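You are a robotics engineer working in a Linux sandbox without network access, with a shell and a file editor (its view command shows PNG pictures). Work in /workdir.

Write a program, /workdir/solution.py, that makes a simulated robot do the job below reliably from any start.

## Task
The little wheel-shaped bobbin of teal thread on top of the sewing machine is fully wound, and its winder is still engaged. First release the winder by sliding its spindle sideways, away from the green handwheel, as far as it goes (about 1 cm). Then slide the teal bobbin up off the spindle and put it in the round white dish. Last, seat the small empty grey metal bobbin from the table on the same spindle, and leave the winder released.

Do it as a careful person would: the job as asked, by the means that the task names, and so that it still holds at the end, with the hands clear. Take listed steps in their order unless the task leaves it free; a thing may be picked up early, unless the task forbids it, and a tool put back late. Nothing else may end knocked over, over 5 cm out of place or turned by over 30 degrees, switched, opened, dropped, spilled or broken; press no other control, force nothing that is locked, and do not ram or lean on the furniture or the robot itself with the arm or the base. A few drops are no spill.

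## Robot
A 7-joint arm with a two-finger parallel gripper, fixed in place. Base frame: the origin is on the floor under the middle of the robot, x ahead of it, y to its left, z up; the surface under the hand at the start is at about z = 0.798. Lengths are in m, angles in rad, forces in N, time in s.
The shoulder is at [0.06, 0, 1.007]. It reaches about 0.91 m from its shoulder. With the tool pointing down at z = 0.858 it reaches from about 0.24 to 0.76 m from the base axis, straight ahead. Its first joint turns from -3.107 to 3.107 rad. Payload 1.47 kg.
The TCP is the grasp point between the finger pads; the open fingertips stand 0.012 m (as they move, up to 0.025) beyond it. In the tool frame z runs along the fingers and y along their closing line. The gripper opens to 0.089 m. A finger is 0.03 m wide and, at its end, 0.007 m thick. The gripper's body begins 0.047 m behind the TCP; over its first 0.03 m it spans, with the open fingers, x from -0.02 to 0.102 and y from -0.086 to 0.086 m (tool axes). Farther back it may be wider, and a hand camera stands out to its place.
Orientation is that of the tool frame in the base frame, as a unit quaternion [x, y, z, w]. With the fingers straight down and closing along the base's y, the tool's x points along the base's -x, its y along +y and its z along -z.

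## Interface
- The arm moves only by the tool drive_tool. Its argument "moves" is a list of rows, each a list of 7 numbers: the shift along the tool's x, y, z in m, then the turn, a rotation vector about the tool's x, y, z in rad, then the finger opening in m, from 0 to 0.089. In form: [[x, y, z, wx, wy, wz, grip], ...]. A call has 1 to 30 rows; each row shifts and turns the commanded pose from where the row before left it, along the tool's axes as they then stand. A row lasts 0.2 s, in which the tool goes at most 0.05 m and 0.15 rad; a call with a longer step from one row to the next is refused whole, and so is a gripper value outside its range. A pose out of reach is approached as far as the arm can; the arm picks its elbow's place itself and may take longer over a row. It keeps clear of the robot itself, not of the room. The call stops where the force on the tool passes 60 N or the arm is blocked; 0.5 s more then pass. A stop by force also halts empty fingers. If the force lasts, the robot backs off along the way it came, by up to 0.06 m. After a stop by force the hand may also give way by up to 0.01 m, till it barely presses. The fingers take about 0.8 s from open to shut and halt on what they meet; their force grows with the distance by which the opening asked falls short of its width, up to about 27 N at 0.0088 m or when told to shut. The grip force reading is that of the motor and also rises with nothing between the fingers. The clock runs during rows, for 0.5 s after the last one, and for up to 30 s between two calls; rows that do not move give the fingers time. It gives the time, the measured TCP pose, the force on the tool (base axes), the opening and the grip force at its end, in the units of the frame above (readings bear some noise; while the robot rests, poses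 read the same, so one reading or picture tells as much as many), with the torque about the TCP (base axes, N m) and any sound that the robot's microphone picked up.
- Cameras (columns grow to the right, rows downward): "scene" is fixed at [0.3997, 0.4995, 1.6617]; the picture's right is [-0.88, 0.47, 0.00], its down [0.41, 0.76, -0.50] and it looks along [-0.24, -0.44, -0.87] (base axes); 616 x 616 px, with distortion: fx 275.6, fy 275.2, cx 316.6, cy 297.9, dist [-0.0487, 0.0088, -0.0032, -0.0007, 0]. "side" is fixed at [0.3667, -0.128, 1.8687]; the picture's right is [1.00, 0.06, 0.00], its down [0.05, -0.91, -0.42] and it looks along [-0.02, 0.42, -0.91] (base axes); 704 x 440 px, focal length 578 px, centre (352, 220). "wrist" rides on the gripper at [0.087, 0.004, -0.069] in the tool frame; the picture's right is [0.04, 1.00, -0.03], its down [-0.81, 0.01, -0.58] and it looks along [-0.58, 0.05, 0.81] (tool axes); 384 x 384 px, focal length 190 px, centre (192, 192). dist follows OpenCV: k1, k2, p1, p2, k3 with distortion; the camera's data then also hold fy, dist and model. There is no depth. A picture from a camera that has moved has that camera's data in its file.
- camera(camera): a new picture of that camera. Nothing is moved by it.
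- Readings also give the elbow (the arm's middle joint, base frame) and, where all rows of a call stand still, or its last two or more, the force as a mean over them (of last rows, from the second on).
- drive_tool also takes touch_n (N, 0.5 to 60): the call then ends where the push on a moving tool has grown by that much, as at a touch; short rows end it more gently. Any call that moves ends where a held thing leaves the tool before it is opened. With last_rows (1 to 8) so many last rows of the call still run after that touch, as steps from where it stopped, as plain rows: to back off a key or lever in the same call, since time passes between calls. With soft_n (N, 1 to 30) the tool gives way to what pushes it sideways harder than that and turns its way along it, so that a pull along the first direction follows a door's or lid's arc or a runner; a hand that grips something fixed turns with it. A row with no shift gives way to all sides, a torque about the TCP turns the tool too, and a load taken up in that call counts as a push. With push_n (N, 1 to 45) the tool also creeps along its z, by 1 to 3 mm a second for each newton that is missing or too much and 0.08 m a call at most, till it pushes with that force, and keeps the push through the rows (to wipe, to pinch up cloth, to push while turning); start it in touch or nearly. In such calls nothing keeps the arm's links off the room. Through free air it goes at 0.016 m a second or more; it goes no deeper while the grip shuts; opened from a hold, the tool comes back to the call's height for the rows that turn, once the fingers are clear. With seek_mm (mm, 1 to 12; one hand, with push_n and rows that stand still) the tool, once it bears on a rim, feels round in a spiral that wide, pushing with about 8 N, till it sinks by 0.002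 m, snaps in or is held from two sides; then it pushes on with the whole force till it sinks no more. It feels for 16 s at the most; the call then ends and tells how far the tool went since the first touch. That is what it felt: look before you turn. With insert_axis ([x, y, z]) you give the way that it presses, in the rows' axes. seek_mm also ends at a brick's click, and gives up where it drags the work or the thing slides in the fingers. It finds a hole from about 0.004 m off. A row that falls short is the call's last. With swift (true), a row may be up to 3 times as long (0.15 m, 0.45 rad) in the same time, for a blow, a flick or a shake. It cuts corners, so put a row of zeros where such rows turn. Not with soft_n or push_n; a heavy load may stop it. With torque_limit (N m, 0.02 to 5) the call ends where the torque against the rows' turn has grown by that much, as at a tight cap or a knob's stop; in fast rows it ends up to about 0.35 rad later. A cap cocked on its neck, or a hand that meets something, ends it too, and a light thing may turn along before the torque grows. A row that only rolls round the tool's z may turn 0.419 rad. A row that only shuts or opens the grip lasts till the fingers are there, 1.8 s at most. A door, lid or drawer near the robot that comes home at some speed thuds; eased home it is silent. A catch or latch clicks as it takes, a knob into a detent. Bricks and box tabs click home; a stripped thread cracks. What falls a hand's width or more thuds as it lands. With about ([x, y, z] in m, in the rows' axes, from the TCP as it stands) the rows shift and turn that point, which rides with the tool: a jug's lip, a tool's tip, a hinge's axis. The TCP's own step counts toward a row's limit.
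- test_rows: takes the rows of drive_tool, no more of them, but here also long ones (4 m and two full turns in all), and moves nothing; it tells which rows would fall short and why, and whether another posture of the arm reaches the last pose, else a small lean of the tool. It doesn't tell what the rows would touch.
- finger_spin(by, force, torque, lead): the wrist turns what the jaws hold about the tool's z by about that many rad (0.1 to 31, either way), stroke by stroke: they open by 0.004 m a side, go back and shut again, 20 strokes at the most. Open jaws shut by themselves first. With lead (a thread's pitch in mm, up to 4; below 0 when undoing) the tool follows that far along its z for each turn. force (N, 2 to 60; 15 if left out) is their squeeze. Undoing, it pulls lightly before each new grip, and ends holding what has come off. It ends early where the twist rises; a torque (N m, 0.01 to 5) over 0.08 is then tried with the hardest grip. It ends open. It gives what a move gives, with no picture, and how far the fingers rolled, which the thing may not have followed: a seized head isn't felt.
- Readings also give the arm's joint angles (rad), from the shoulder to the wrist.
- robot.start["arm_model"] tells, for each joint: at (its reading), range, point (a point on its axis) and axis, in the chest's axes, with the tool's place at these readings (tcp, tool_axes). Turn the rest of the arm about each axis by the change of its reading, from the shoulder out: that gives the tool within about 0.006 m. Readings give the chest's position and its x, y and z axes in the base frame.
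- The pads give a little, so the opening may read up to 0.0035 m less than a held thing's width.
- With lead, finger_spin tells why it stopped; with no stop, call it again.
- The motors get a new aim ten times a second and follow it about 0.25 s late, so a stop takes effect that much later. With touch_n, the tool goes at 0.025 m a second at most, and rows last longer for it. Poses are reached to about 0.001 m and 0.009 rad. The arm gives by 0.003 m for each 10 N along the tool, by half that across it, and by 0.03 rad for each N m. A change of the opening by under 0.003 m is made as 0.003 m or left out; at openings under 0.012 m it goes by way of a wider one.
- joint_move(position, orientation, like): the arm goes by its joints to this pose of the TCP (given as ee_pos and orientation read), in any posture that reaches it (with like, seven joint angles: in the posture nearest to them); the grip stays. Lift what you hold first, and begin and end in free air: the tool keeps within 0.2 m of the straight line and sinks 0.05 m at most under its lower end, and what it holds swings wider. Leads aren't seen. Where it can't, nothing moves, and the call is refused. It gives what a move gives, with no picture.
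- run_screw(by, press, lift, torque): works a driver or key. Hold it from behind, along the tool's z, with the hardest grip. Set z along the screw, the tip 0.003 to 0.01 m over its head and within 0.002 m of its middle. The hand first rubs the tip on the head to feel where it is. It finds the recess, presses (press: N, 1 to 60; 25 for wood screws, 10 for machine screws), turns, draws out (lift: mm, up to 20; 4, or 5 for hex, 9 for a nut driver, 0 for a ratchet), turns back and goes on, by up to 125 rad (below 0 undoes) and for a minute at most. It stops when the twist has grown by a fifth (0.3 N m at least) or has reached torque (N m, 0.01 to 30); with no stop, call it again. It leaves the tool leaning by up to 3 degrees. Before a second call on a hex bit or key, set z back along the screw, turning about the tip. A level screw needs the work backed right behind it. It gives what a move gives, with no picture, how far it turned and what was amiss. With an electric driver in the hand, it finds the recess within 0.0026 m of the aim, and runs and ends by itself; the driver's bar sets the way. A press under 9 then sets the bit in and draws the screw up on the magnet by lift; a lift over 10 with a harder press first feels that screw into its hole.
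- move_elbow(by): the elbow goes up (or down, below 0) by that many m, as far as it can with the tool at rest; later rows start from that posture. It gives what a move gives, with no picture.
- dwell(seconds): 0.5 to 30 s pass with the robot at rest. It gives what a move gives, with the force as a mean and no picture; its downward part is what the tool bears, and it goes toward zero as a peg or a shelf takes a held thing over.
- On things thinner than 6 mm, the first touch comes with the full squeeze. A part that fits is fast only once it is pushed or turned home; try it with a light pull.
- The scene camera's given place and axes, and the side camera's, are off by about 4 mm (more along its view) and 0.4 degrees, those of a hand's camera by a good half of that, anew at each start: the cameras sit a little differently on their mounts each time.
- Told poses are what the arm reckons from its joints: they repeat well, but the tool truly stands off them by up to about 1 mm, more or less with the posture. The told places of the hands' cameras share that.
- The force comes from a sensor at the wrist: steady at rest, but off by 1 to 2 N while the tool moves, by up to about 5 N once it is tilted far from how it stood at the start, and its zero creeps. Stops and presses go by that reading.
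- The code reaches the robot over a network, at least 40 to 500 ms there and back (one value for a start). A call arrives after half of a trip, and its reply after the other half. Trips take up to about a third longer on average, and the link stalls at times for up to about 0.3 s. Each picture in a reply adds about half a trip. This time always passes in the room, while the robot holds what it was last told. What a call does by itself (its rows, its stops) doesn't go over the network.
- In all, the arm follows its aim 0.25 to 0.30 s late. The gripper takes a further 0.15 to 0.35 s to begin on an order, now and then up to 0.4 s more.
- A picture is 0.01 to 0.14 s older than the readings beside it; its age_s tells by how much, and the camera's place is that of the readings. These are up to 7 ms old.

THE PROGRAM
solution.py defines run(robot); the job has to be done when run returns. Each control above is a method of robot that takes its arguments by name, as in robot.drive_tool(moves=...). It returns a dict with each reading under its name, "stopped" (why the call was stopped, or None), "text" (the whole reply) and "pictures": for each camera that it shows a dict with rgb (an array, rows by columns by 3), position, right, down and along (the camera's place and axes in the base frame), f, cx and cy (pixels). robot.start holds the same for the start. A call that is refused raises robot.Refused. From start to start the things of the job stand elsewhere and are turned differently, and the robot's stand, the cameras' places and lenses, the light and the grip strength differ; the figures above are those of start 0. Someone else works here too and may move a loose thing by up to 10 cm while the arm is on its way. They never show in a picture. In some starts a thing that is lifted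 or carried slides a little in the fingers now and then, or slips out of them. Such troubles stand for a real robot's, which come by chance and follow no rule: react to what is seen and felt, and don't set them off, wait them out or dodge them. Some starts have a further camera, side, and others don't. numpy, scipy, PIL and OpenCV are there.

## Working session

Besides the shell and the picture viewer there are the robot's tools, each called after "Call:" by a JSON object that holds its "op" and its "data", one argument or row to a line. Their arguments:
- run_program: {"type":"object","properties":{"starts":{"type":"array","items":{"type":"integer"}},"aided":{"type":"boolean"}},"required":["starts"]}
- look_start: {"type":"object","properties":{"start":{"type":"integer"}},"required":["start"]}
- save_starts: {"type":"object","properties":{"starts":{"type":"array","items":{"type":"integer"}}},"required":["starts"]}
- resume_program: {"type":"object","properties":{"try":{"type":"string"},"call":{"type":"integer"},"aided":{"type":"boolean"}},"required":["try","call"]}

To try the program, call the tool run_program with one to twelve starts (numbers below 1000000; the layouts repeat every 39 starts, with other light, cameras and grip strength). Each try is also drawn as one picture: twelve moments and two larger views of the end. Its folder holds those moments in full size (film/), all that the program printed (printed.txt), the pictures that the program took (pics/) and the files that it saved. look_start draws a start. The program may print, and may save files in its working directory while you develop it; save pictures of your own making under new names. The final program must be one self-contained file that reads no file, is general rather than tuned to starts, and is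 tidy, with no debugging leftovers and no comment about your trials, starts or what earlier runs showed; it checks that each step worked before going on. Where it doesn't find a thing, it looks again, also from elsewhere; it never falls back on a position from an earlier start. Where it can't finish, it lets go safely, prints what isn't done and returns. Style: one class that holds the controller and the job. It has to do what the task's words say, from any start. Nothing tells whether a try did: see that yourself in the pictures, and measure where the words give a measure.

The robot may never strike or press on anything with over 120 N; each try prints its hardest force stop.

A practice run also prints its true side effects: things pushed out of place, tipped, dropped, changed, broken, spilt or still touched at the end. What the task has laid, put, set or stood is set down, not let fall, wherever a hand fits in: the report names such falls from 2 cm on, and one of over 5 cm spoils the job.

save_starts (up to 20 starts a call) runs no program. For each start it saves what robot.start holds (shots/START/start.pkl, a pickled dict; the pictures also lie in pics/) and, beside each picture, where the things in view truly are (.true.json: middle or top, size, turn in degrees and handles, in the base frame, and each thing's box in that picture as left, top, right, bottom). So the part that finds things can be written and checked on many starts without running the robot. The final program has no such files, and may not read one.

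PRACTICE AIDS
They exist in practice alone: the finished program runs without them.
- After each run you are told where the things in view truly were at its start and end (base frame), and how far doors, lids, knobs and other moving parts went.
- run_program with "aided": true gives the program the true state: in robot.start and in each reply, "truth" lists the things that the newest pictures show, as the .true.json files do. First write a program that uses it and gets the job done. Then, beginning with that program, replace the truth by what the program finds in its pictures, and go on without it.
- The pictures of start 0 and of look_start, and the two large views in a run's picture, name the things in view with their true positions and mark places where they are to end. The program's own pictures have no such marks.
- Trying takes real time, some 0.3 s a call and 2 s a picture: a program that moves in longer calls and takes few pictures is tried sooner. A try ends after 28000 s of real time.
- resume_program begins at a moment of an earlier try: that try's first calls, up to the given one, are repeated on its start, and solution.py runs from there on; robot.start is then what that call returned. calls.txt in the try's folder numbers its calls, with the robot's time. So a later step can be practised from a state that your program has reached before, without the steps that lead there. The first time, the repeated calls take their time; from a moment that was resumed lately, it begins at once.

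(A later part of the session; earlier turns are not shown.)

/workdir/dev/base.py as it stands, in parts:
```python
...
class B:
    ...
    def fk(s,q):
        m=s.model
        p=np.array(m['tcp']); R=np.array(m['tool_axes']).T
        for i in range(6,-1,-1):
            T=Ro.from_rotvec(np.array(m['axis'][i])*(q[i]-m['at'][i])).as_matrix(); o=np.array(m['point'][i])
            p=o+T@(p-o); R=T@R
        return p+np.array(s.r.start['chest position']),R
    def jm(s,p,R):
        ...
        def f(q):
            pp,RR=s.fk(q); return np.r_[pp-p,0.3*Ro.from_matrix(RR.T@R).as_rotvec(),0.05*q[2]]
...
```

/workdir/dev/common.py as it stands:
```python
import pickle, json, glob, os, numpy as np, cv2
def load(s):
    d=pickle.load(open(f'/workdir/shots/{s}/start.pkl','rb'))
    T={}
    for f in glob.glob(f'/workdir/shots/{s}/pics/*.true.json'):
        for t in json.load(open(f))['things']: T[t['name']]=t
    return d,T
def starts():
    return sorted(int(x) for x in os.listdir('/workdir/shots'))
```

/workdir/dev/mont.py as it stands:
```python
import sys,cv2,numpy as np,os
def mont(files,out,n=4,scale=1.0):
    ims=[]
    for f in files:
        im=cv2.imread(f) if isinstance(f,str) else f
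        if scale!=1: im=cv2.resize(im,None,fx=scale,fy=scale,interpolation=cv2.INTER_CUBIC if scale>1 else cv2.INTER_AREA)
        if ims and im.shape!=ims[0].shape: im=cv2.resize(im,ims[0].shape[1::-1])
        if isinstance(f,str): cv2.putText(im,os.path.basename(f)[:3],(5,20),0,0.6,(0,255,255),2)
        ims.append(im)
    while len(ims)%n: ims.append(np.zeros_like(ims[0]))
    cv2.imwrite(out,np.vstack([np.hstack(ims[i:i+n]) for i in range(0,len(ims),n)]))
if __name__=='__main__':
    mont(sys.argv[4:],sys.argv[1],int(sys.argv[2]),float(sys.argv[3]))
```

```bash
cd /workdir/dev; sed -e 's/rot \[[^]]*\]//; s/go \[[^]]*\] ->//; s/, .bobbin winder.*//' ../runs/005_start0/printed.txt | grep -v -e chest -e elbow -e joint -e orient -e torque | head -56; python3 mont.py a.png 5 0.8 $(ls ../runs/005_start0/pics/*wrist.png | tail -n 20)
```

```text
 [0.4592 0.269  1.1725] err [-0.2 -0.1 -0.1]  F [0.2, 0.3, -0.7] open 0.0205 26.6 None [] t 67.7
 [0.3639 0.1244 1.173 ] err [-1.1 -0.6  0.4]  F [0.1, -0.2, -0.4] open 0.0205 26.9 None [] t 69.7
 [0.365  0.1248 0.9266] err [ 0.  -0.2  0.6]  F [0.4, -0.4, -0.1] open 0.0205 26.8 None [] t 72.7
 [0.3654 0.1251 0.842 ] err [0.4 0.1 1. ]  F [-0.1, -0.1, -0.3] open 0.0201 26.9 None [] t 74.9
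 [0.3656 0.1241 0.8312] err [ 0.6 -0.9 15.2]  F [-0.2, 0.4, 0.6] open 0.0201 26.9 stopped in row 13: the force on the tool changed by as much as was asked; the commanded pose now lies on the row's line, as far along as the tool got [] t 78.5
t: 78.5
ee_pos: [0.3656, 0.1241, 0.8312]
force: [-0.2, 0.4, 0.6]
opening: 0.0201
finger_force: 26.9
{'bobbin': {'centre': [0.365, 0.124, 0.815], 'tilt': 1, 'foot_top_z': [0.81, 0.821]}}
 [0.3657 0.1241 0.8312] err [0.1 0.  0. ]  F [-0.2, 0.1, 0.3] open 0.0201 26.6 None [] t 80.7
 [0.3657 0.1241 0.8312] err [0.1 0.  0. ]  F [-0.1, 0.1, 0.1] open 0.0281 0.1 None [] t 82.3
{'bobbin': {'centre': [0.366, 0.124, 0.811], 'tilt': 0, 'foot_top_z': [0.806, 0.817]}}
 [0.3638 0.1258 0.9056] err [-1.2  0.8 -0.4]  F [0.0, 0.2, -0.3] open 0.0281 0.0 None [] t 84.3
 [0.457  0.0776 0.9043] err [-1.   0.6  0.3]  F [0.1, -0.1, -0.4] open 0.0338 0.0 None [] t 87.5
 [0.4569 0.0778 0.8336] err [-1.1  0.8 -0.4]  F [0.0, -0.1, -0.2] open 0.0338 0.1 None [] t 89.4
 [0.4571 0.0777 0.8232] err [-0.9  0.7  9.2]  F [-0.1, 0.0, 0.4] open 0.0338 0.6 stopped in row 13: the force on the tool changed by as much as was asked; the commanded pose now lies on the row's line, as far along as the tool got [] t 93.7
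t: 93.7
ee_pos: [0.4571, 0.0777, 0.8232]
force: [-0.1, 0.0, 0.4]
opening: 0.0338
finger_force: 0.6
 [0.4573 0.0777 0.8232] err [0.2 0.  0. ]  F [0.0, 0.1, -0.1] open 0.0338 0.1 None [] t 95.3
 [0.4573 0.0781 0.8244] err [ 0.2  0.4 -0.3]  F [0.0, 0.2, -0.2] open 0.0338 0.1 None [] t 97.0
 [0.4572 0.0781 0.8244] err [ 0.1  0.4 -0.3]  F [0.2, 0.0, -0.1] open 0.0201 26.8 None [] t 99.4
{'empty bobbin': {'centre': [0.457, 0.078, 0.804], 'tilt': 0, 'foot_top_z': [0.798, 0.81]}}
 [0.4576 0.0771 1.1534] err [-0.4  0.1 -0.6]  F [0.0, 0.0, -0.4] open 0.0201 26.8 None [] t 103.7
{'empty bobbin': {'centre': [0.457, 0.077, 1.134], 'tilt': 0, 'foot_top_z': [1.129, 1.14]}}
 [0.5053 0.3089 1.1533] err [0.1 0.8 0.3]  F [-0.1, 0.1, 0.3] open 0.0201 26.9 None [] t 106.5
 [0.5054 0.3084 1.1216] err [0.2 0.3 0.6]  F [0.0, 0.2, 0.2] open 0.0201 27.2 None [] t 107.8
{'empty bobbin': {'centre': [0.505, 0.309, 1.103], 'tilt': 0, 'foot_top_z': [1.097, 1.109]}}
 [0.5056 0.3086 1.1187] err [ 0.4  0.5 -1.3]  F [0.4, -0.2, 0.0] open 0.0201 27.3 None [] t 109.8
 [0.5054 0.3084 1.1162] err [ 0.2  0.3 -1.8]  F [0.1, -0.1, -0.2] open 0.0201 26.9 None [] t 111.4
 [0.5056 0.3083 1.1141] err [ 0.4  0.2 -1.9]  F [-0.2, 0.0, -0.5] open 0.0201 27.0 None [] t 113.0
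 [0.5056 0.3081 1.1123] err [ 0.4  0.  -1.7]  F [-0.1, -0.1, -0.2] open 0.0201 27.0 None [] t 114.6
 [0.5053 0.3083 1.1108] err [ 0.1  0.2 -1.2]  F [-0.5, -0.3, 0.7] open 0.0201 26.9 None [] t 116.2
 [0.5053 0.3083 1.109 ] err [ 0.1  0.2 -1. ]  F [-0.1, -0.1, 1.1] open 0.0201 26.7 None [] t 117.9
 [0.5051 0.3081 1.1074] err [-0.1  0.  -0.6]  F [0.2, 0.1, 2.3] open 0.0201 26.3 None [] t 119.5
 [0.5052 0.3081 1.1051] err [ 0.   0.  -0.9]  F [0.3, 0.1, 2.5] open 0.0201 27.2 None [] t 121.1
 [0.5053 0.3078 1.1045] err [ 0.1 -0.3  0.5]  F [0.2, 0.1, 4.1] open 0.0201 26.9 None [] t 122.7
{'empty bobbin': {'centre': [0.505, 0.308, 1.087], 'tilt': 0, 'foot_top_z': [1.082, 1.093]}
 [0.5052 0.3079 1.1031] err [ 0.  -0.2  1.1]  F [0.1, 0.0, 4.1] open 0.0201 26.6 None [] t 125.0
 [0.5049 0.3079 1.1013] err [-0.3 -0.2  1.3]  F [-0.2, -0.1, 4.3] open 0.0201 27.1 None [] t 126.7
{'empty bobbin': {'centre': [0.505, 0.308, 1.084], 'tilt': 0, 'foot_top_z': [1.078, 1.09]}
 [0.5053 0.3077 1.0986] err [ 0.1 -0.4  0.6]  F [-0.1, -0.3, 3.7] open 0.0201 26.0 None [] t 129.0
 [0.5053 0.3077 1.0982] err [ 0.1 -0.4  2.2]  F [-0.1, -0.6, 5.6] open 0.0201 27.1 None [] t 130.6
{'empty bobbin': {'centre': [0.505, 0.308, 1.081], 'tilt': 0, 'foot_top_z': [1.075, 1.087]}
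 [0.5052 0.3076 1.0981] err [ 0.  -0.5  4.1]  F [-0.6, -0.9, 8.6] open 0.0201 27.1 None [] t 132.8
 [0.5051 0.3077 1.0981] err [-0.1 -0.4  6.1]  F [-0.7, -1.0, 9.9] open 0.0201 26.9 None [] t 134.4
{'empty bobbin': {'centre': [0.505, 0.308, 1.081], 'tilt': 1, 'foot_top_z': [1.075, 1.087]}
 [0.5051 0.3077 1.0981] err [-0.1 -0.4  8.1]  F [-1.1, -1.4, 12.4] open 0.0201 27.0 None [] t 136.7
 [0.505  0.3077 1.098 ] err [-0.2 -0.4 10. ]  F [-1.7, -2.0, 15.2] open 0.0201 27.2 None [] t 138.3
{'empty bobbin': {'centre': [0.505, 0.308, 1.081], 'tilt': 1, 'foot_top_z': [1.075, 1.087]}
{'empty bobbin': {'centre': [0.505, 0.308, 1.081], 'tilt': 1, 'foot_top_z': [1.075, 1.087]}
 [0.5052 0.3078 1.0981] err [0.2 0.1 0.1]  F [0.3, 0.0, 3.9] open 0.0201 27.2 None [] t 140.9
```

View /workdir/dev/a.png

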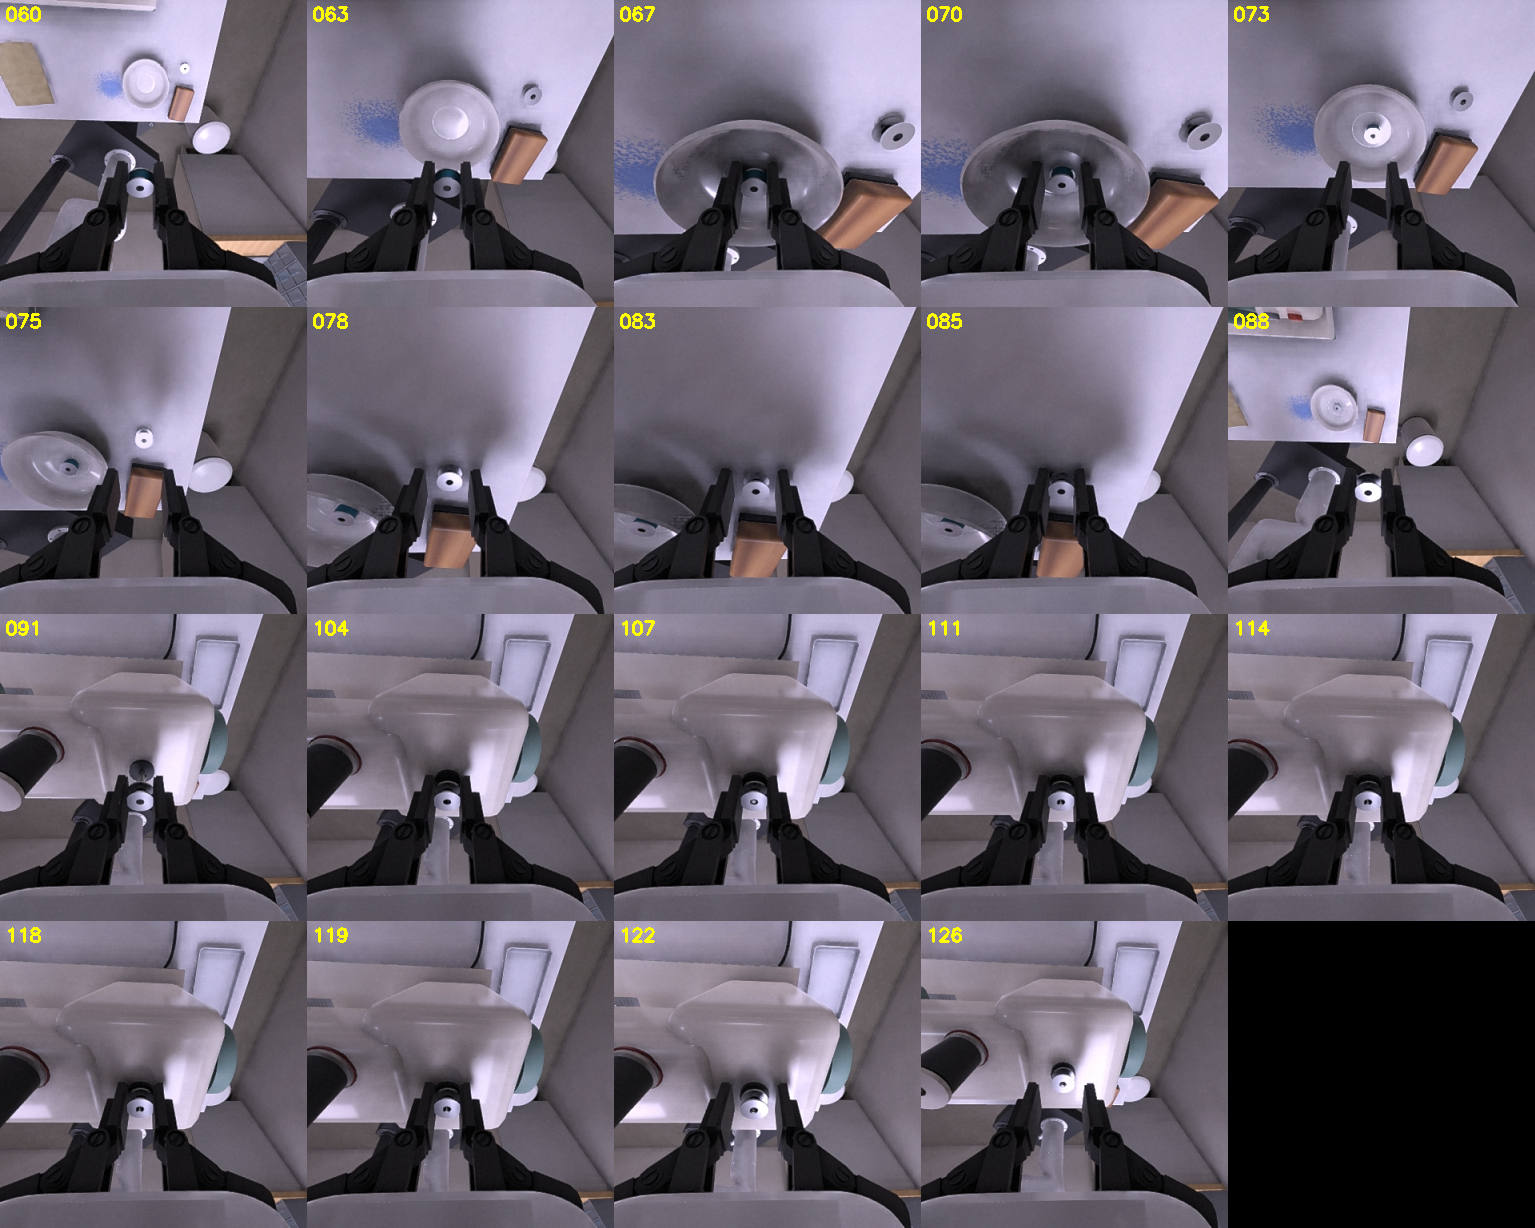

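```bash
cd /workdir/dev; cat >> common.py <<'E'
def loadpic(f):
    c=json.load(open(f.replace('.png','.json')))
    c={k:(np.array(v) if isinstance(v,list) else v) for k,v in c.items()}
    c['rgb']=cv2.imread(f)[:,:,::-1].copy(); return c
def proj(c,P):
    d=np.asarray(P,float)-c['position']; z=d@c['along']; x=d@c['right']/z; y=d@c['down']/z
    if c.get('dist') is not None:
        k1,k2,p1,p2,k3=c['dist']; r=x*x+y*y; g=1+r*(k1+r*(k2+r*k3))
        x,y=x*g+2*p1*x*y+p2*(r+2*x*x),y*g+p1*(r+2*y*y)+2*p2*x*y
    return np.stack([c['cx']+c['f']*x-.5,c['cy']+c.get('fy',c['f'])*y-.5],-1)
def mframe(T):
    w=T['bobbin winder']; c=np.array(w['centre']); a=np.array(w['axis']); a/=np.linalg.norm(a)
    return c,np.array([a,[-a[1],a[0],0],[0,0,1]])
def box(lo,hi):
    L=[]
    for ax in range(3):
        o=[i for i in range(3) if i!=ax]
        for u in (lo,hi):
            for v in (lo,hi):
                p=np.zeros((2,3)); p[:,ax]=lo[ax],hi[ax]; p[:,o[0]]=u[o[0]]; p[:,o[1]]=v[o[1]]; L.append(p)
    return L
def circ(c,r,ax=2):
    t=np.linspace(0,2*np.pi,60); o=[i for i in range(3) if i!=ax]; p=np.tile(np.array(c,float),(60,1)); p[:,o[0]]+=r*np.cos(t); p[:,o[1]]+=r*np.sin(t); return [p]
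def overlay(c,lines,ctr=None,h=None,size=500,gam=0.8):
    H,W=c['rgb'].shape[:2]
    u=np.array([W/2,H/2]) if ctr is None else proj(c,ctr); h=h or max(H,W)/2
    k=size/(2*h); M=np.array([[k,0,size/2-k*u[0]],[0,k,size/2-k*u[1]]])
    im=cv2.warpAffine((255*(c['rgb'][:,:,::-1]/255.)**gam).astype(np.uint8),M,(size,size),flags=cv2.INTER_CUBIC)
    for l in lines:
        q=proj(c,l)*k+M[:,2]; cv2.polylines(im,[np.int32(q*16)],False,(0,0,255),1,cv2.LINE_AA,4)
    return im
E
cat > geo.py <<'E'
from common import *; from mont import mont
L=box((-.312,-.052,-.128),(-.232,.05,0.0))+box((-.058,-.057,-.205),(.053,.058,-.004))+box((-.338,-.085,-.275),(.052,.085,-.205))+box((-.232,-.04,-.07),(-.05,.045,0.0))+circ((.055,.003,-.06),.04,0)+circ((.076,.003,-.06),.04,0)+circ((-.01,-.068,-.067),.022,1)
ims=[]
for s,cam in ((0,'side'),(3,'side'),(10,'side'),(5,'scene'),(3,'wrist'),(1,'scene')):
    d,T=load(s); c,R=mframe(T); p=d['pictures'][cam]; m=c+np.array([-.13,0,-.1])@R
    ims.append(overlay(p,[c+l@R for l in L],m,0.26*p['f']/np.linalg.norm(m-p['position'])))
mont(ims,'a.png',3)
c=np.array([0.5052,0.3081,1.073]); ims=[]
for n in ('047','049','053','057'):
    p=loadpic(f'../runs/004_start0/pics/{n}_wrist.png')
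    ims.append(overlay(p,circ(c,.012)+circ(c+[0,0,.018],.0015),c+[0,0,.005],0.02*p['f']/np.linalg.norm(c-p['position']),380,0.6))
for n in ('085','088','091','111'):
    p=loadpic(f'../runs/005_start0/pics/{n}_wrist.png')
    ims.append(cv2.resize((255*(p['rgb'][190:254,143:207,::-1]/255.)**.6).astype(np.uint8),(380,380),interpolation=cv2.INTER_CUBIC))
mont(ims,'b.png',4)
E
python3 geo.py
```

```text
(no output)
```

View /workdir/dev/a.png

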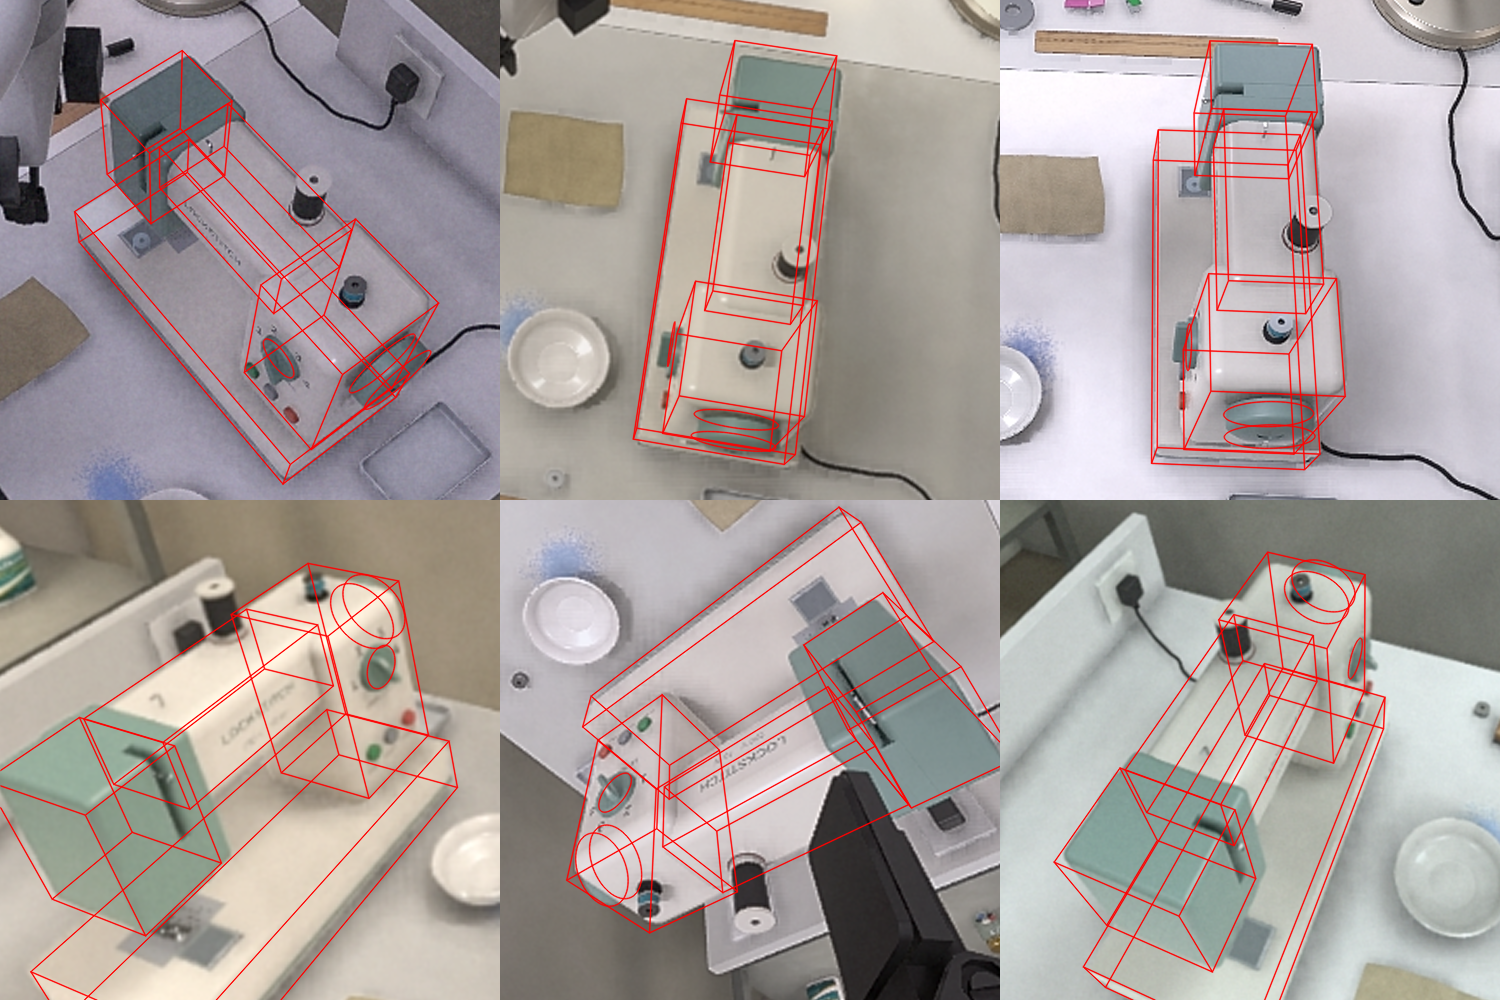

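View /workdir/dev/b.png

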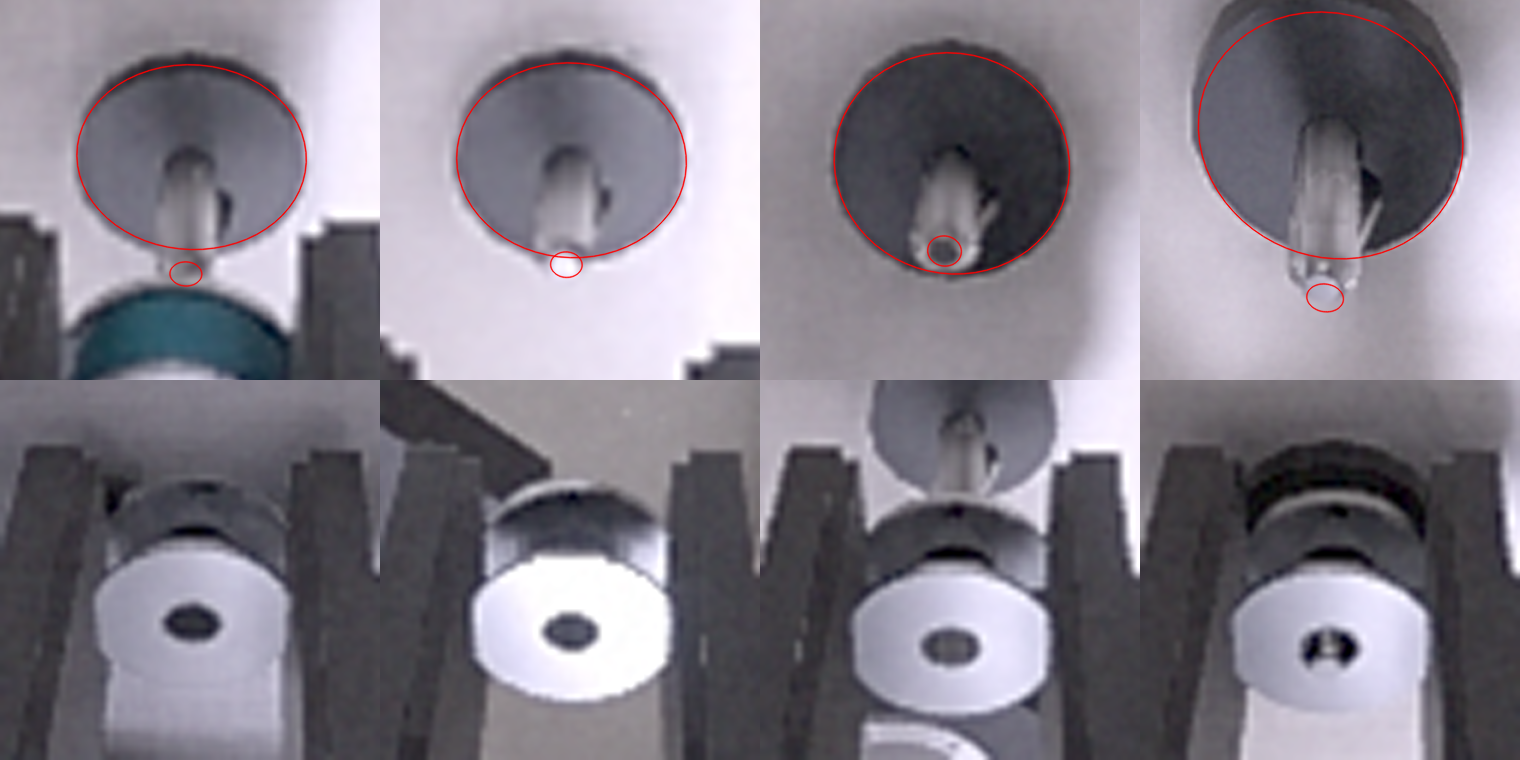

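```bash
cd /workdir; cat > dev/collect.py <<'E'
import numpy as np, cv2, pickle
from scipy.optimize import least_squares
from scipy.spatial.transform import Rotation
np.set_printoptions(precision=4,suppress=True,linewidth=200)
UP=np.array([0,0,1.])
class J:
    TIP=0.025
    def __init__(s,robot):
        s.robot=robot; s.T={}; s.log=[]; s.read(robot.start); s.grip=0.089
        s.shoulder=np.array(robot.start['chest position'])+robot.start['arm_model']['point'][0]
        w=robot.start['pictures']['wrist']
        s.eye=s.axes.T@(w['position']-s.tip); al=s.axes.T@w['along']; s.pitch=np.arctan2(-al[0],al[2])
    def truth(s,o):
        for t in o.get('truth') or []:
            if t['name']=='sorting dish' and 'top' not in t: s.T['dish2']=t
            else: s.T[t['name']]=t
    def read(s,o):
        s.o=o; s.axes=Rotation.from_quat(o['orientation']).as_matrix(); s.tcp=np.array(o['ee_pos']); s.tip=s.tcp+s.TIP*s.axes[:,2]; s.truth(o)
    def frame(s,h,t):
        x=np.array([np.cos(h),np.sin(h),0]); return np.c_[x,np.cross(-UP,x),-UP]@Rotation.from_rotvec([0,t,0]).as_matrix()
    def move(s,tip,h=None,t=None,step=0.03,**kw):
        h=s.h if h is None else h; t=s.t if t is None else t
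        n=int(max(np.linalg.norm(tip-s.tip)/step,np.hypot(h-s.h,t-s.t)/0.12))+1
        p,R=s.tcp,s.axes; rows=[]
        for k in np.arange(1,n+1)/n:
            R2=s.frame(s.h+k*(h-s.h),s.t+k*(t-s.t)); p2=s.tip+k*(tip-s.tip)-s.TIP*R2[:,2]
            rows.append(np.r_[R.T@(p2-p),Rotation.from_matrix(R.T@R2).as_rotvec(),s.grip].tolist()); p,R=p2,R2
        s.h,s.t=h,t
        for i in range(0,n,30):
            s.read(s.robot.drive_tool(moves=rows[i:i+30],**kw))
            if s.o['stopped']: break
        print(' mv t',s.o['t'],s.tip,'err',np.round(1000*(s.tip-tip),1),'F',s.o['force'],'op',s.o['opening'],s.o['finger_force'],(s.o['stopped'] or '')[:150] if not 'as much as' in (s.o['stopped'] or '') else 'touch', s.o['joint angles'],[l for l in s.o['text'].split('\n') if 'sound' in l or 'short' in l])
        return s.o['stopped']
    def settle(s,tip,tol=0.0004):
        for i in range(5):
            s.move(tip,step=0.01)
            if np.linalg.norm((tip-s.tip)[:2])<tol: break
    def jaws(s,g):
        s.grip=g; s.read(s.robot.drive_tool(moves=[[0,0,0,0,0,0,g]])); print(' jaws',s.o['opening'],s.o['finger_force'],s.o['force'])
    def pic(s,tag,cam='wrist'):
        o=s.robot.camera(camera=cam); s.truth(o); p=o['pictures'][cam]
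        s.log.append(dict(tag=tag,pic=p,T=dict(s.T),seen=[t['name'] for t in o['truth']],tip=s.tip,axes=s.axes,opening=s.o['opening']))
        print('PIC',tag,*[(n,np.round(1000*s.axes.T@(s.T[n]['centre']-s.tip),1) if np.linalg.norm(s.T[n]['centre']-s.tip)<0.025 else s.T[n]['centre'],s.T[n]['tilt']) for n in('bobbin','empty bobbin')],s.dish(),s.T['bobbin winder']['now'])
    def dish(s):
        if 'sorting dish' in s.T: return np.array(s.T['sorting dish']['top'])
        return np.array(s.T['dish2']['centre'])-0.012*UP
    def jm(s,tip,h,t):
        m=s.robot.start['arm_model']; R=s.frame(h,t); p=tip-s.TIP*R[:,2]
        def f(q):
            pp=np.array(m['tcp']); RR=np.array(m['tool_axes']).T
            for i in range(6,-1,-1):
                T=Rotation.from_rotvec(np.array(m['axis'][i])*(q[i]-m['at'][i])).as_matrix(); pp=m['point'][i]+T@(pp-m['point'][i]); RR=T@RR
            return np.r_[pp+s.robot.start['chest position']-p,0.3*Rotation.from_matrix(RR.T@R).as_rotvec(),0.05*q[2]]
        d=p-s.shoulder
        q=least_squares(f,[np.arctan2(d[1],d[0]),0,0,1.2,0,2.2,0]).x
        s.read(s.robot.joint_move(position=p.tolist(),orientation=Rotation.from_matrix(R).as_quat().tolist(),like=q.tolist())); s.h,s.t=h,t
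        print('jm',q,s.o['joint angles'],s.o['stopped'],s.o['t'])
    def viewpose(s,eye,angle):
        t=s.pitch-angle; return s.c+np.array(eye)@s.M-s.frame(s.H,t)@s.eye,s.H,t
    def heading(s,target,lean,dish):
        best=[]
        hand=np.array([[x,y,z,r] for x,ys,z,r in ((0,(-.016,.016),-.012,.015),(0,(-.025,.025),-.035,.018),(0,(-.05,0,.05),-.09,.03),(.085,(0,),-.095,.028),(0,(0,),-.15,.062),(0,(0,),-.21,.05),(0,(0,),-.27,.055)) for y in ys])
        for k in np.linspace(-2.6,2.6,27):
            d=target-s.shoulder; h=np.arctan2(d[1],d[0])+k; R=s.frame(h,lean)
            P=target+hand[:,:3]@R.T; Q=(P-s.c)@s.M.T; cl=[]
            for lo,hi in (((-.34,-.087,-1),(.055,.087,-.205)),((-.31,-.05,-1),(.055,.06,0)),((-.06,-.085,-1),(.08,.06,0))):
                cl.append((np.linalg.norm(Q-np.clip(Q,lo,hi),axis=1)-hand[:,3]).min())
            if dish:
                D=s.dish(); cl.append((np.hypot(np.maximum(np.linalg.norm((P-D)[:,:2],axis=1)-0.062,0),np.maximum(P[:,2]-D[2]-0.03,0))-hand[:,3]).min())
                b=s.T.get('felt dusting block')
                if b:
                    Q=(P-b['centre'])@Rotation.from_euler('z',b['yaw'],degrees=True).as_matrix(); hs=np.array(b['size'])/2
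                    cl.append((np.linalg.norm(Q-np.clip(Q,-hs,hs),axis=1)-hand[:,3]).min())
            best.append((min(min(cl),0.02)-0.001*abs(k),h,k))
        print('heading',max(best)); return max(best)[1]
    def run(s):
        w=s.T['bobbin winder']; s.c=c=np.array(w['centre']); a=np.array(w['axis']); a/=np.linalg.norm(a); b=np.cross(UP,a); s.M=np.array([a,b,UP]); s.H=np.arctan2(b[1],b[0])
        table=c[2]-0.275; high=c[2]+0.075
        s.jm(*s.viewpose((-0.09,-0.06,0.32),0.05)); s.pic('over')
        s.move(*s.viewpose((0.12,-0.17,0.16),0.3)); s.pic('table')
        s.move(*s.viewpose((-0.06,-0.17,0.16),0.3)); s.pic('table')
        s.move(np.r_[s.tip[:2],high+0.03])
        for lean in np.arange(0,0.4,0.02):
            wr=c+0.05*UP-s.frame(s.H,lean)@[0.076,0,0.272]
            if np.linalg.norm(wr-s.shoulder)<0.638: break
        print('lean',lean)
        s.grip=0.036
        s.move(c+0.09*UP-0.05*b,s.H,lean); s.pic('teal0')
        s.move(c+0.04*UP-0.045*b); s.pic('teal1')
        s.move(c+0.035*UP); s.pic('teal2')
        s.settle(c+0.025*UP)
        s.move(c+0.0065*UP,step=0.003,touch_n=3); s.pic('teal3')
        s.jaws(0); s.pic('tealheld')
        t0=s.tip
        s.move(s.tip-0.026*a,step=0.001,touch_n=8); print('slid',(t0-s.tip)@a)
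        s.move(s.tip+0.03*UP,step=0.002,touch_n=20); s.pic('bare0')
        sp=c-0.012*a
        s.move(np.r_[s.tip[:2],high])
        if s.lost(): return
        d=s.dish(); s.move(np.r_[d[:2],high],s.heading(d,0,False),0); s.pic('dish0')
        if s.lost(): return
        d=s.dish(); s.move(np.r_[d[:2],high],s.heading(d,0,False),0)
        s.move(d+0.13*UP); s.pic('dish1')
        if s.lost(): return
        d=s.dish(); s.move(d+0.06*UP); s.pic('dish2')
        d=s.dish(); s.move(d+0.06*UP)
        s.move(d+0.015*UP); s.move(d-0.01*UP,step=0.001,touch_n=2.5)
        if s.lost(): return
        s.jaws(0.028); s.move(d+0.06*UP); s.pic('indish0'); s.grip=0.034; s.move(d+0.13*UP); s.pic('indish1')
        s.move(np.r_[s.tip[:2],high])
        for i in range(3):
            e=np.array(s.T['empty bobbin']['centre'])-0.006*UP
            s.move(np.r_[e[:2],high],s.heading(e,lean,True),lean); s.pic('empty0')
            s.move(e+0.14*UP); s.pic('empty1')
            s.move(e+0.05*UP); s.pic('empty2')
            if np.linalg.norm(np.array(s.T['empty bobbin']['centre'])-e)<0.008: break
            print('MOVED'); s.move(np.r_[s.tip[:2],high])
        s.move(e+0.018*UP); s.move(e-0.01*UP,step=0.001,touch_n=2.5); print('table touch',s.tip[2]-e[2]); s.move(s.tip+0.0007*UP); s.pic('empty3')
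        s.jaws(0); s.pic('held0')
        s.move(s.tip+0.03*UP,step=0.01); s.pic('held1')
        if s.lost(): return
        s.move(np.r_[s.tip[:2],high])
        if s.lost(): return
        s.move(np.r_[(sp-0.045*b)[:2],high],s.H,lean)
        if s.lost(): return
        s.move(sp+0.03*UP-0.045*b); s.pic('bare1')
        s.move(sp+0.03*UP-0.02*b+0.035*a); s.pic('bare2')
        s.move(sp+0.034*UP); s.pic('bare3')
        if s.lost(): return
        off=np.array(s.T['empty bobbin']['centre'])-0.006*UP-s.tip
        s.settle(sp+0.023*UP-off); s.pic('held2')
        s.move(sp+0.011*UP-off,step=0.0007,touch_n=3); print('first stop',s.tip+off-sp)
        s.move(s.tip-0.028*UP,step=0.001,touch_n=12); print('second stop',s.tip+off-sp); s.pic('on')
        s.move(s.tip+0.001*UP)
        s.move(s.tip-0.015*a,step=0.001,touch_n=6)
        s.jaws(0.03); q=s.tip+off*[1,1,0]
        s.move(q+0.026*UP); s.pic('seat0'); s.jaws(0.013); s.settle(q+0.023*UP)
        s.move(q-0.005*UP,step=0.001,touch_n=12); print('press',s.tip-sp)
        s.move(q+0.035*UP); s.jaws(0.036); s.pic('seat1')
        s.move(q+0.04*UP-0.045*b); s.pic('seat2')
        s.move(c+0.17*UP-0.2*b)
    def lost(s):
        if s.o['opening']<0.008 or (s.o['stopped'] and 'as much as' not in s.o['stopped']):
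            print('LOST',s.o['text']); s.pic('lost'); s.grip=0.089
            s.move(np.r_[s.tip[:2],s.c[2]+0.1])
            s.move(*s.viewpose((0.12,-0.17,0.2),0.3)); s.pic('lost')
            s.move(*s.viewpose((-0.09,-0.06,0.32),0.05)); s.pic('lost'); s.pic('lost','scene'); s.pic('lost','side')
            return True
def run(robot):
    j=J(robot)
    try: j.run()
    finally: pickle.dump(j.log,open('log.pkl','wb'))
E
cp dev/collect.py solution.py
```

```text
(no output)
```

Call:
{"op": "run_program", "data": {
  "starts": [1,22],
  "aided": true
}}

```text
start 1: the program ran to its end; ended at 114 s after 90 calls; force stops 0; side effects: none; picture: runs/006_start1/film.png
truly, at the start (base frame, m): bobbin winder middle [0.481, 0.34, 1.084], slid to 0.012 (shut 0.0, open 0.012); bobbin middle [0.481, 0.34, 1.096], turned -48.0 degrees; sorting dish top [0.244, 0.286, 0.816], turned -91.0 degrees; empty bobbin middle [0.418, 0.115, 0.815], turned -50.0 degrees; bobbin winder spindle top [0.481, 0.34, 1.084], turned -48.0 degrees; stitch length dial middle [0.422, 0.3, 1.017], turned to -30.0 degrees (shut -90.0, open 90.0); spool of thread middle [0.437, 0.425, 1.11], turned -48.0 degrees; handwheel middle [0.527, 0.294, 1.024], turned to -0.0 degrees (shut 0.0, open 360.0); sewing machine power key middle [0.446, 0.28, 0.931], slid to -0.0 (shut 0.0, open 0.003); reverse key middle [0.424, 0.303, 0.931], slid to -0.0 (shut 0.0, open 0.003); take-up lever middle [0.284, 0.497, 1.065], slid to 0.0001 (shut 0.0, open 0.05); sew key middle [0.404, 0.325, 0.931], slid to -0.0 (shut 0.0, open 0.003)
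truly, at the end (base frame, m): bobbin winder middle [0.473, 0.349, 1.084], slid to 0.0 (shut 0.0, open 0.012); bobbin middle [0.244, 0.286, 0.822], turned -32.0 degrees; sorting dish top [0.244, 0.286, 0.816], turned -91.0 degrees; empty bobbin middle [0.473, 0.349, 1.089], turned -36.0 degrees; bobbin winder spindle top [0.473, 0.349, 1.084], turned -48.0 degrees; stitch length dial middle [0.422, 0.3, 1.017], turned to -30.0 degrees (shut -90.0, open 90.0); spool of thread middle [0.437, 0.425, 1.11], turned -48.0 degrees; handwheel middle [0.527, 0.294, 1.024], turned to -0.0 degrees (shut 0.0, open 360.0); take-up lever middle [0.284, 0.497, 1.065], slid to 0.0001 (shut 0.0, open 0.05); reverse key middle [0.424, 0.303, 0.931], slid to -0.0 (shut 0.0, open 0.003); sewing machine power key middle [0.446, 0.28, 0.931], slid to -0.0 (shut 0.0, open 0.003); sew key middle [0.404, 0.325, 0.931], slid to -0.0 (shut 0.0, open 0.003); sewing machine middle [0.385, 0.445, 0.972], turned -48.0 degrees
truly, parts that move: bobbin winder slides from 0 (shut) to 12 (open) mm: 12 at the start, -0 to 12 on the way, 0 at the end; stitch length dial turns from -90 (shut) to 90 (open) degrees: -30 at the start, -30 to -30 on the way, -30 at the end; handwheel turns from 0 (shut) to 360 (open) degrees: -0 at the start, -0 to -0 on the way, -0 at the end; sewing machine power key slides from 0 (shut) to 3 (open) mm: -0 at the start, -0 to -0 on the way, -0 at the end; reverse key slides from 0 (shut) to 3 (open) mm: -0 at the start, -0 to -0 on the way, -0 at the end; take-up lever slides from 0 (shut) to 50 (open) mm: 0.1 at the start, 0.1 to 0.1 on the way, 0.1 at the end; sew key slides from 0 (shut) to 3 (open) mm: -0 at the start, -0 to -0 on the way, -0 at the end; presser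 foot slides from 0 (shut) to 13 (open) mm: -0 at the start, -0 to -0 on the way, -0 at the end
0843] err [ 0.2  0.  13.5] F [-0.9, 0.2, 0.1] op 0.02 28.3 touch [0.656, 0.243, 0.054, 1.33, -0.012, 1.566, -0.03] []
second stop [-0.0003 -0.0004 -0.0012]
PIC on ('bobbin', [0.244, 0.286, 0.822], 0) ('empty bobbin', array([-0.1, -0.4, -4.7]), 0) [0.244 0.286 0.816] 0.0001
 mv t 92.0 [0.4732 0.3487 1.0844] err [-0.1 -0.  -0.9] F [-3.5, -1.3, -0.8] op 0.02 27.9  [0.658, 0.257, 0.052, 1.307, -0.014, 1.587, -0.024] []
 mv t 94.6 [0.4731 0.349  1.0846] err [  9.9 -10.8   0.2] F [0.1, -0.4, -0.3] op 0.02 27.7 touch [0.661, 0.239, 0.054, 1.335, -0.023, 1.562, -0.016] []
 jaws 0.03 0.1 [0.0, 0.0, 0.0]
 mv t 96.8 [0.4724 0.3501 1.1117] err [-0.3  0.4  0.6] F [-0.1, -0.1, 0.2] op 0.0303 0.2  [0.66, 0.274, 0.058, 1.206, -0.016, 1.658, -0.016] []
PIC seat0 ('bobbin', [0.244, 0.286, 0.822], 0) ('empty bobbin', array([-0.4,  1.2, 21.7]), 0) [0.244 0.286 0.816] 0.0
 jaws 0.0133 0.0 [0.2, 0.0, 0.0]
 mv t 99.3 [0.4736 0.3497 1.1081] err [ 0.9 -0.   0. ] F [-0.1, -0.1, -0.1] op 0.0133 0.1  [0.656, 0.274, 0.058, 1.216, -0.016, 1.649, -0.026] []
 mv t 100.2 [0.4726 0.3504 1.1081] err [-0.1  0.7  0. ] F [-0.1, -0.1, 0.0] op 0.0133 0.1  [0.66, 0.283, 0.059, 1.203, -0.021, 1.662, -0.023] []
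 mv t 101.0 [0.4732 0.3488 1.1085] err [ 0.5 -0.9  0.4] F [0.1, 0.1, 0.0] op 0.0133 0.1  [0.656, 0.269, 0.058, 1.222, -0.016, 1.648, -0.019] []
 mv t 101.9 [0.4725 0.3504 1.1083] err [-0.2  0.7  0.2] F [0.1, 0.1, 0.1] op 0.0133 0.0  [0.656, 0.286, 0.059, 1.197, -0.012, 1.667, -0.026] []
 mv t 102.8 [0.4722 0.3495 1.1077] err [-0.5 -0.2 -0.4] F [0.0, 0.1, 0.0] op 0.0133 0.0  [0.656, 0.267, 0.059, 1.229, -0.016, 1.644, -0.024] []
 mv t 107.9 [0.4723 0.3496 1.0955] err [-0.4 -0.1 15.4] F [-0.9, -0.9, 1.7] op 0.0133 0.1 touch [0.654, 0.251, 0.061, 1.286, -0.019, 1.6, -0.019] []
press [-0.0007  0.0007  0.0115]
 mv t 108.8 [0.4731 0.3503 1.1188] err [ 0.4  0.6 -1.3] F [-0.2, 0.1, -0.4] op 0.0133 0.0  [0.656, 0.311, 0.065, 1.129, -0.019, 1.716, -0.019] []
 jaws 0.0359 0.1 [0.0, 0.0, -0.2]
PIC seat1 ('bobbin', [0.244, 0.286, 0.822], 0) ('empty bobbin', [0.473, 0.349, 1.089], 0) [0.244 0.286 0.816] 0.0
 mv t 111.4 [0.4402 0.3192 1.1249] err [ 0.8 -0.3 -0.2] F [-0.1, 0.2, 0.3] op 0.0363 0.1  [0.642, 0.113, 0.065, 1.379, -0.012, 1.649, -0.037] []
PIC seat2 ('bobbin', [0.244, 0.286, 0.822], 0) ('empty bobbin', [0.473, 0.349, 1.089], 0) [0.244 0.286 0.816] 0.0
 mv t 113.6 [0.3322 0.205  1.2526] err [-0.5 -0.8 -1.4] F [-0.1, 0.1, -0.4] op 0.0359 0.1  [0.597, -0.211, 0.035, 1.328, 0.014, 2.021, -0.098] []

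start 22: the program ran to its end; ended at 130 s after 85 calls; force stops 0; side effects: none; picture: runs/006_start22/film.png
truly, at the start (base frame, m): bobbin winder middle [0.067, 0.657, 1.07], slid to 0.012 (shut 0.0, open 0.012); bobbin middle [0.067, 0.657, 1.083], turned 5.0 degrees; sorting dish top [0.002, 0.434, 0.803], turned -120.0 degrees; empty bobbin middle [0.228, 0.477, 0.801], turned 100.0 degrees; bobbin winder spindle top [0.067, 0.657, 1.07], turned 5.0 degrees
truly, at the end (base frame, m): bobbin winder middle [0.055, 0.656, 1.07], slid to -0.0 (shut 0.0, open 0.012); bobbin middle [0.002, 0.434, 0.808], turned 5.0 degrees; sorting dish top [0.002, 0.434, 0.803], turned -120.0 degrees; empty bobbin middle [0.055, 0.656, 1.076], turned 124.0 degrees; bobbin winder spindle top [0.055, 0.656, 1.07], turned 5.0 degrees; stitch length dial middle [0.063, 0.586, 1.003], turned to -30.0 degrees (shut -90.0, open 90.0); spool of thread middle [-0.027, 0.674, 1.096], turned 5.0 degrees; handwheel middle [0.132, 0.665, 1.01], turned to -0.0 degrees (shut 0.0, open 360.0); sewing machine power key middle [0.094, 0.592, 0.917], slid to -0.0 (shut 0.0, open 0.003); sew key middle [0.032, 0.587, 0.917], slid to -0.0 (shut 0.0, open 0.003); sewing machine middle [-0.074, 0.645, 0.958], turned 5.0 degrees
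truly, parts that move: bobbin winder slides from 0 (shut) to 12 (open) mm: 12 at the start, -0 to 12 on the way, -0 at the end; stitch length dial turns from -90 (shut) to 90 (open) degrees: -30 at the start, -30 to -30 on the way, -30 at the end; handwheel turns from 0 (shut) to 360 (open) degrees: -0 at the start, -0 to -0 on the way, -0 at the end; sewing machine power key slides from 0 (shut) to 3 (open) mm: -0 at the start, -0 to -0 on the way, -0 at the end; reverse key slides from 0 (shut) to 3 (open) mm: -0 at the start, -0 to -0 on the way, -0 at the end; sew key slides from 0 (shut) to 3 (open) mm: -0 at the start, -0 to -0 on the way, -0 at the end; bobbin cover slides from 0 (shut) to 38 (open) mm: 0 at the start, 0 to 0 on the way, 0 at the end
34, 0.808], 0) ('empty bobbin', array([ 1. , -0. , -2.4]), 0) [0.002 0.434 0.803] 0.0
 mv t 98.8 [0.0551 0.6556 1.0846] err [-0.3  0.1  0.8] F [0.0, 0.4, 0.8] op 0.0203 28.1 touch [1.344, 0.511, 0.374, 1.033, -0.187, 1.408, 0.017] []
first stop [-0.0003  0.0001  0.0118]
 mv t 105.0 [0.0557 0.6555 1.0729] err [ 0.7 -0.1 16.3] F [0.3, -0.5, 0.8] op 0.0203 28.2 touch [1.323, 0.482, 0.379, 1.119, -0.178, 1.342, 0.01] []
second stop [ 0.0004 -0.      0.    ]
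PIC on ('bobbin', [0.002, 0.434, 0.808], 0) ('empty bobbin', array([ 1.1, -0.7, -2. ]), 0) [0.002 0.434 0.803] -0.0
 mv t 106.5 [0.0557 0.6554 1.0729] err [-0.  -0.1 -0.9] F [-0.1, 3.1, -1.2] op 0.0203 28.3  [1.333, 0.506, 0.377, 1.075, -0.183, 1.381, 0.012] []
 mv t 108.9 [0.0554 0.6554 1.0731] err [14.7  1.2  0.2] F [0.4, -0.2, -0.3] op 0.0203 27.6 touch [1.326, 0.487, 0.379, 1.108, -0.182, 1.351, 0.016] []
 jaws 0.0296 0.0 [0.0, -0.2, 0.0]
 mv t 111.5 [0.054  0.6554 1.099 ] err [-0.2  0.4 -0.1] F [0.1, 0.0, 0.0] op 0.0296 0.1  [1.353, 0.525, 0.379, 0.97, -0.19, 1.45, 0.014] []
PIC seat0 ('bobbin', [0.002, 0.434, 0.808], 0) ('empty bobbin', array([-5.6,  1. , 22.3]), 0) [0.002 0.434 0.803] -0.0
 jaws 0.0123 0.1 [0.1, 0.0, -0.2]
 mv t 114.6 [0.0546 0.6555 1.0965] err [0.4 0.5 0.4] F [0.3, -0.1, 0.2] op 0.0123 0.1  [1.347, 0.52, 0.379, 0.986, -0.188, 1.44, 0.016] []
 mv t 115.6 [0.0538 0.6542 1.0956] err [-0.3 -0.8 -0.5] F [0.2, -0.3, -0.2] op 0.0123 0.0  [1.349, 0.525, 0.38, 0.979, -0.187, 1.45, 0.014] []
 mv t 116.7 [0.0542 0.6552 1.0965] err [0.1 0.2 0.4] F [0.0, -0.5, 0.0] op 0.0123 0.1  [1.356, 0.527, 0.377, 0.974, -0.197, 1.452, 0.017] []
 mv t 122.9 [0.0543 0.6553 1.0824] err [ 0.1  0.3 14.3] F [0.4, -1.0, 1.2] op 0.0123 0.2 touch [1.325, 0.489, 0.386, 1.082, -0.178, 1.372, 0.007] []
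press [-0.0008 -0.0008  0.0124]
 mv t 124.0 [0.0537 0.6551 1.1074] err [-0.4  0.1 -0.7] F [-0.3, 0.0, 0.5] op 0.0123 0.0  [1.372, 0.562, 0.377, 0.881, -0.206, 1.517, 0.016] []
 jaws 0.0355 0.1 [0.1, -0.3, -0.1]
PIC seat1 ('bobbin', [0.002, 0.434, 0.808], 0) ('empty bobbin', [0.055, 0.656, 1.076], 2) [0.002 0.434 0.803] -0.0
 mv t 127.0 [0.0575 0.6103 1.113 ] err [-0.3  0.2 -0.1] F [0.2, -0.2, -0.8] op 0.0355 0.0  [1.264, 0.319, 0.403, 1.232, -0.124, 1.391, -0.005] []
PIC seat2 ('bobbin', [0.002, 0.434, 0.808], 0) ('empty bobbin', [0.055, 0.656, 1.076], 2) [0.002 0.434 0.803] -0.0
 mv t 129.8 [0.0839 0.4581 1.2403] err [0.9 0.5 0.3] F [0.4, -0.3, -0.4] op 0.0355 0.0  [1.105, -0.089, 0.351, 1.319, 0.079, 1.691, -0.171] []
```

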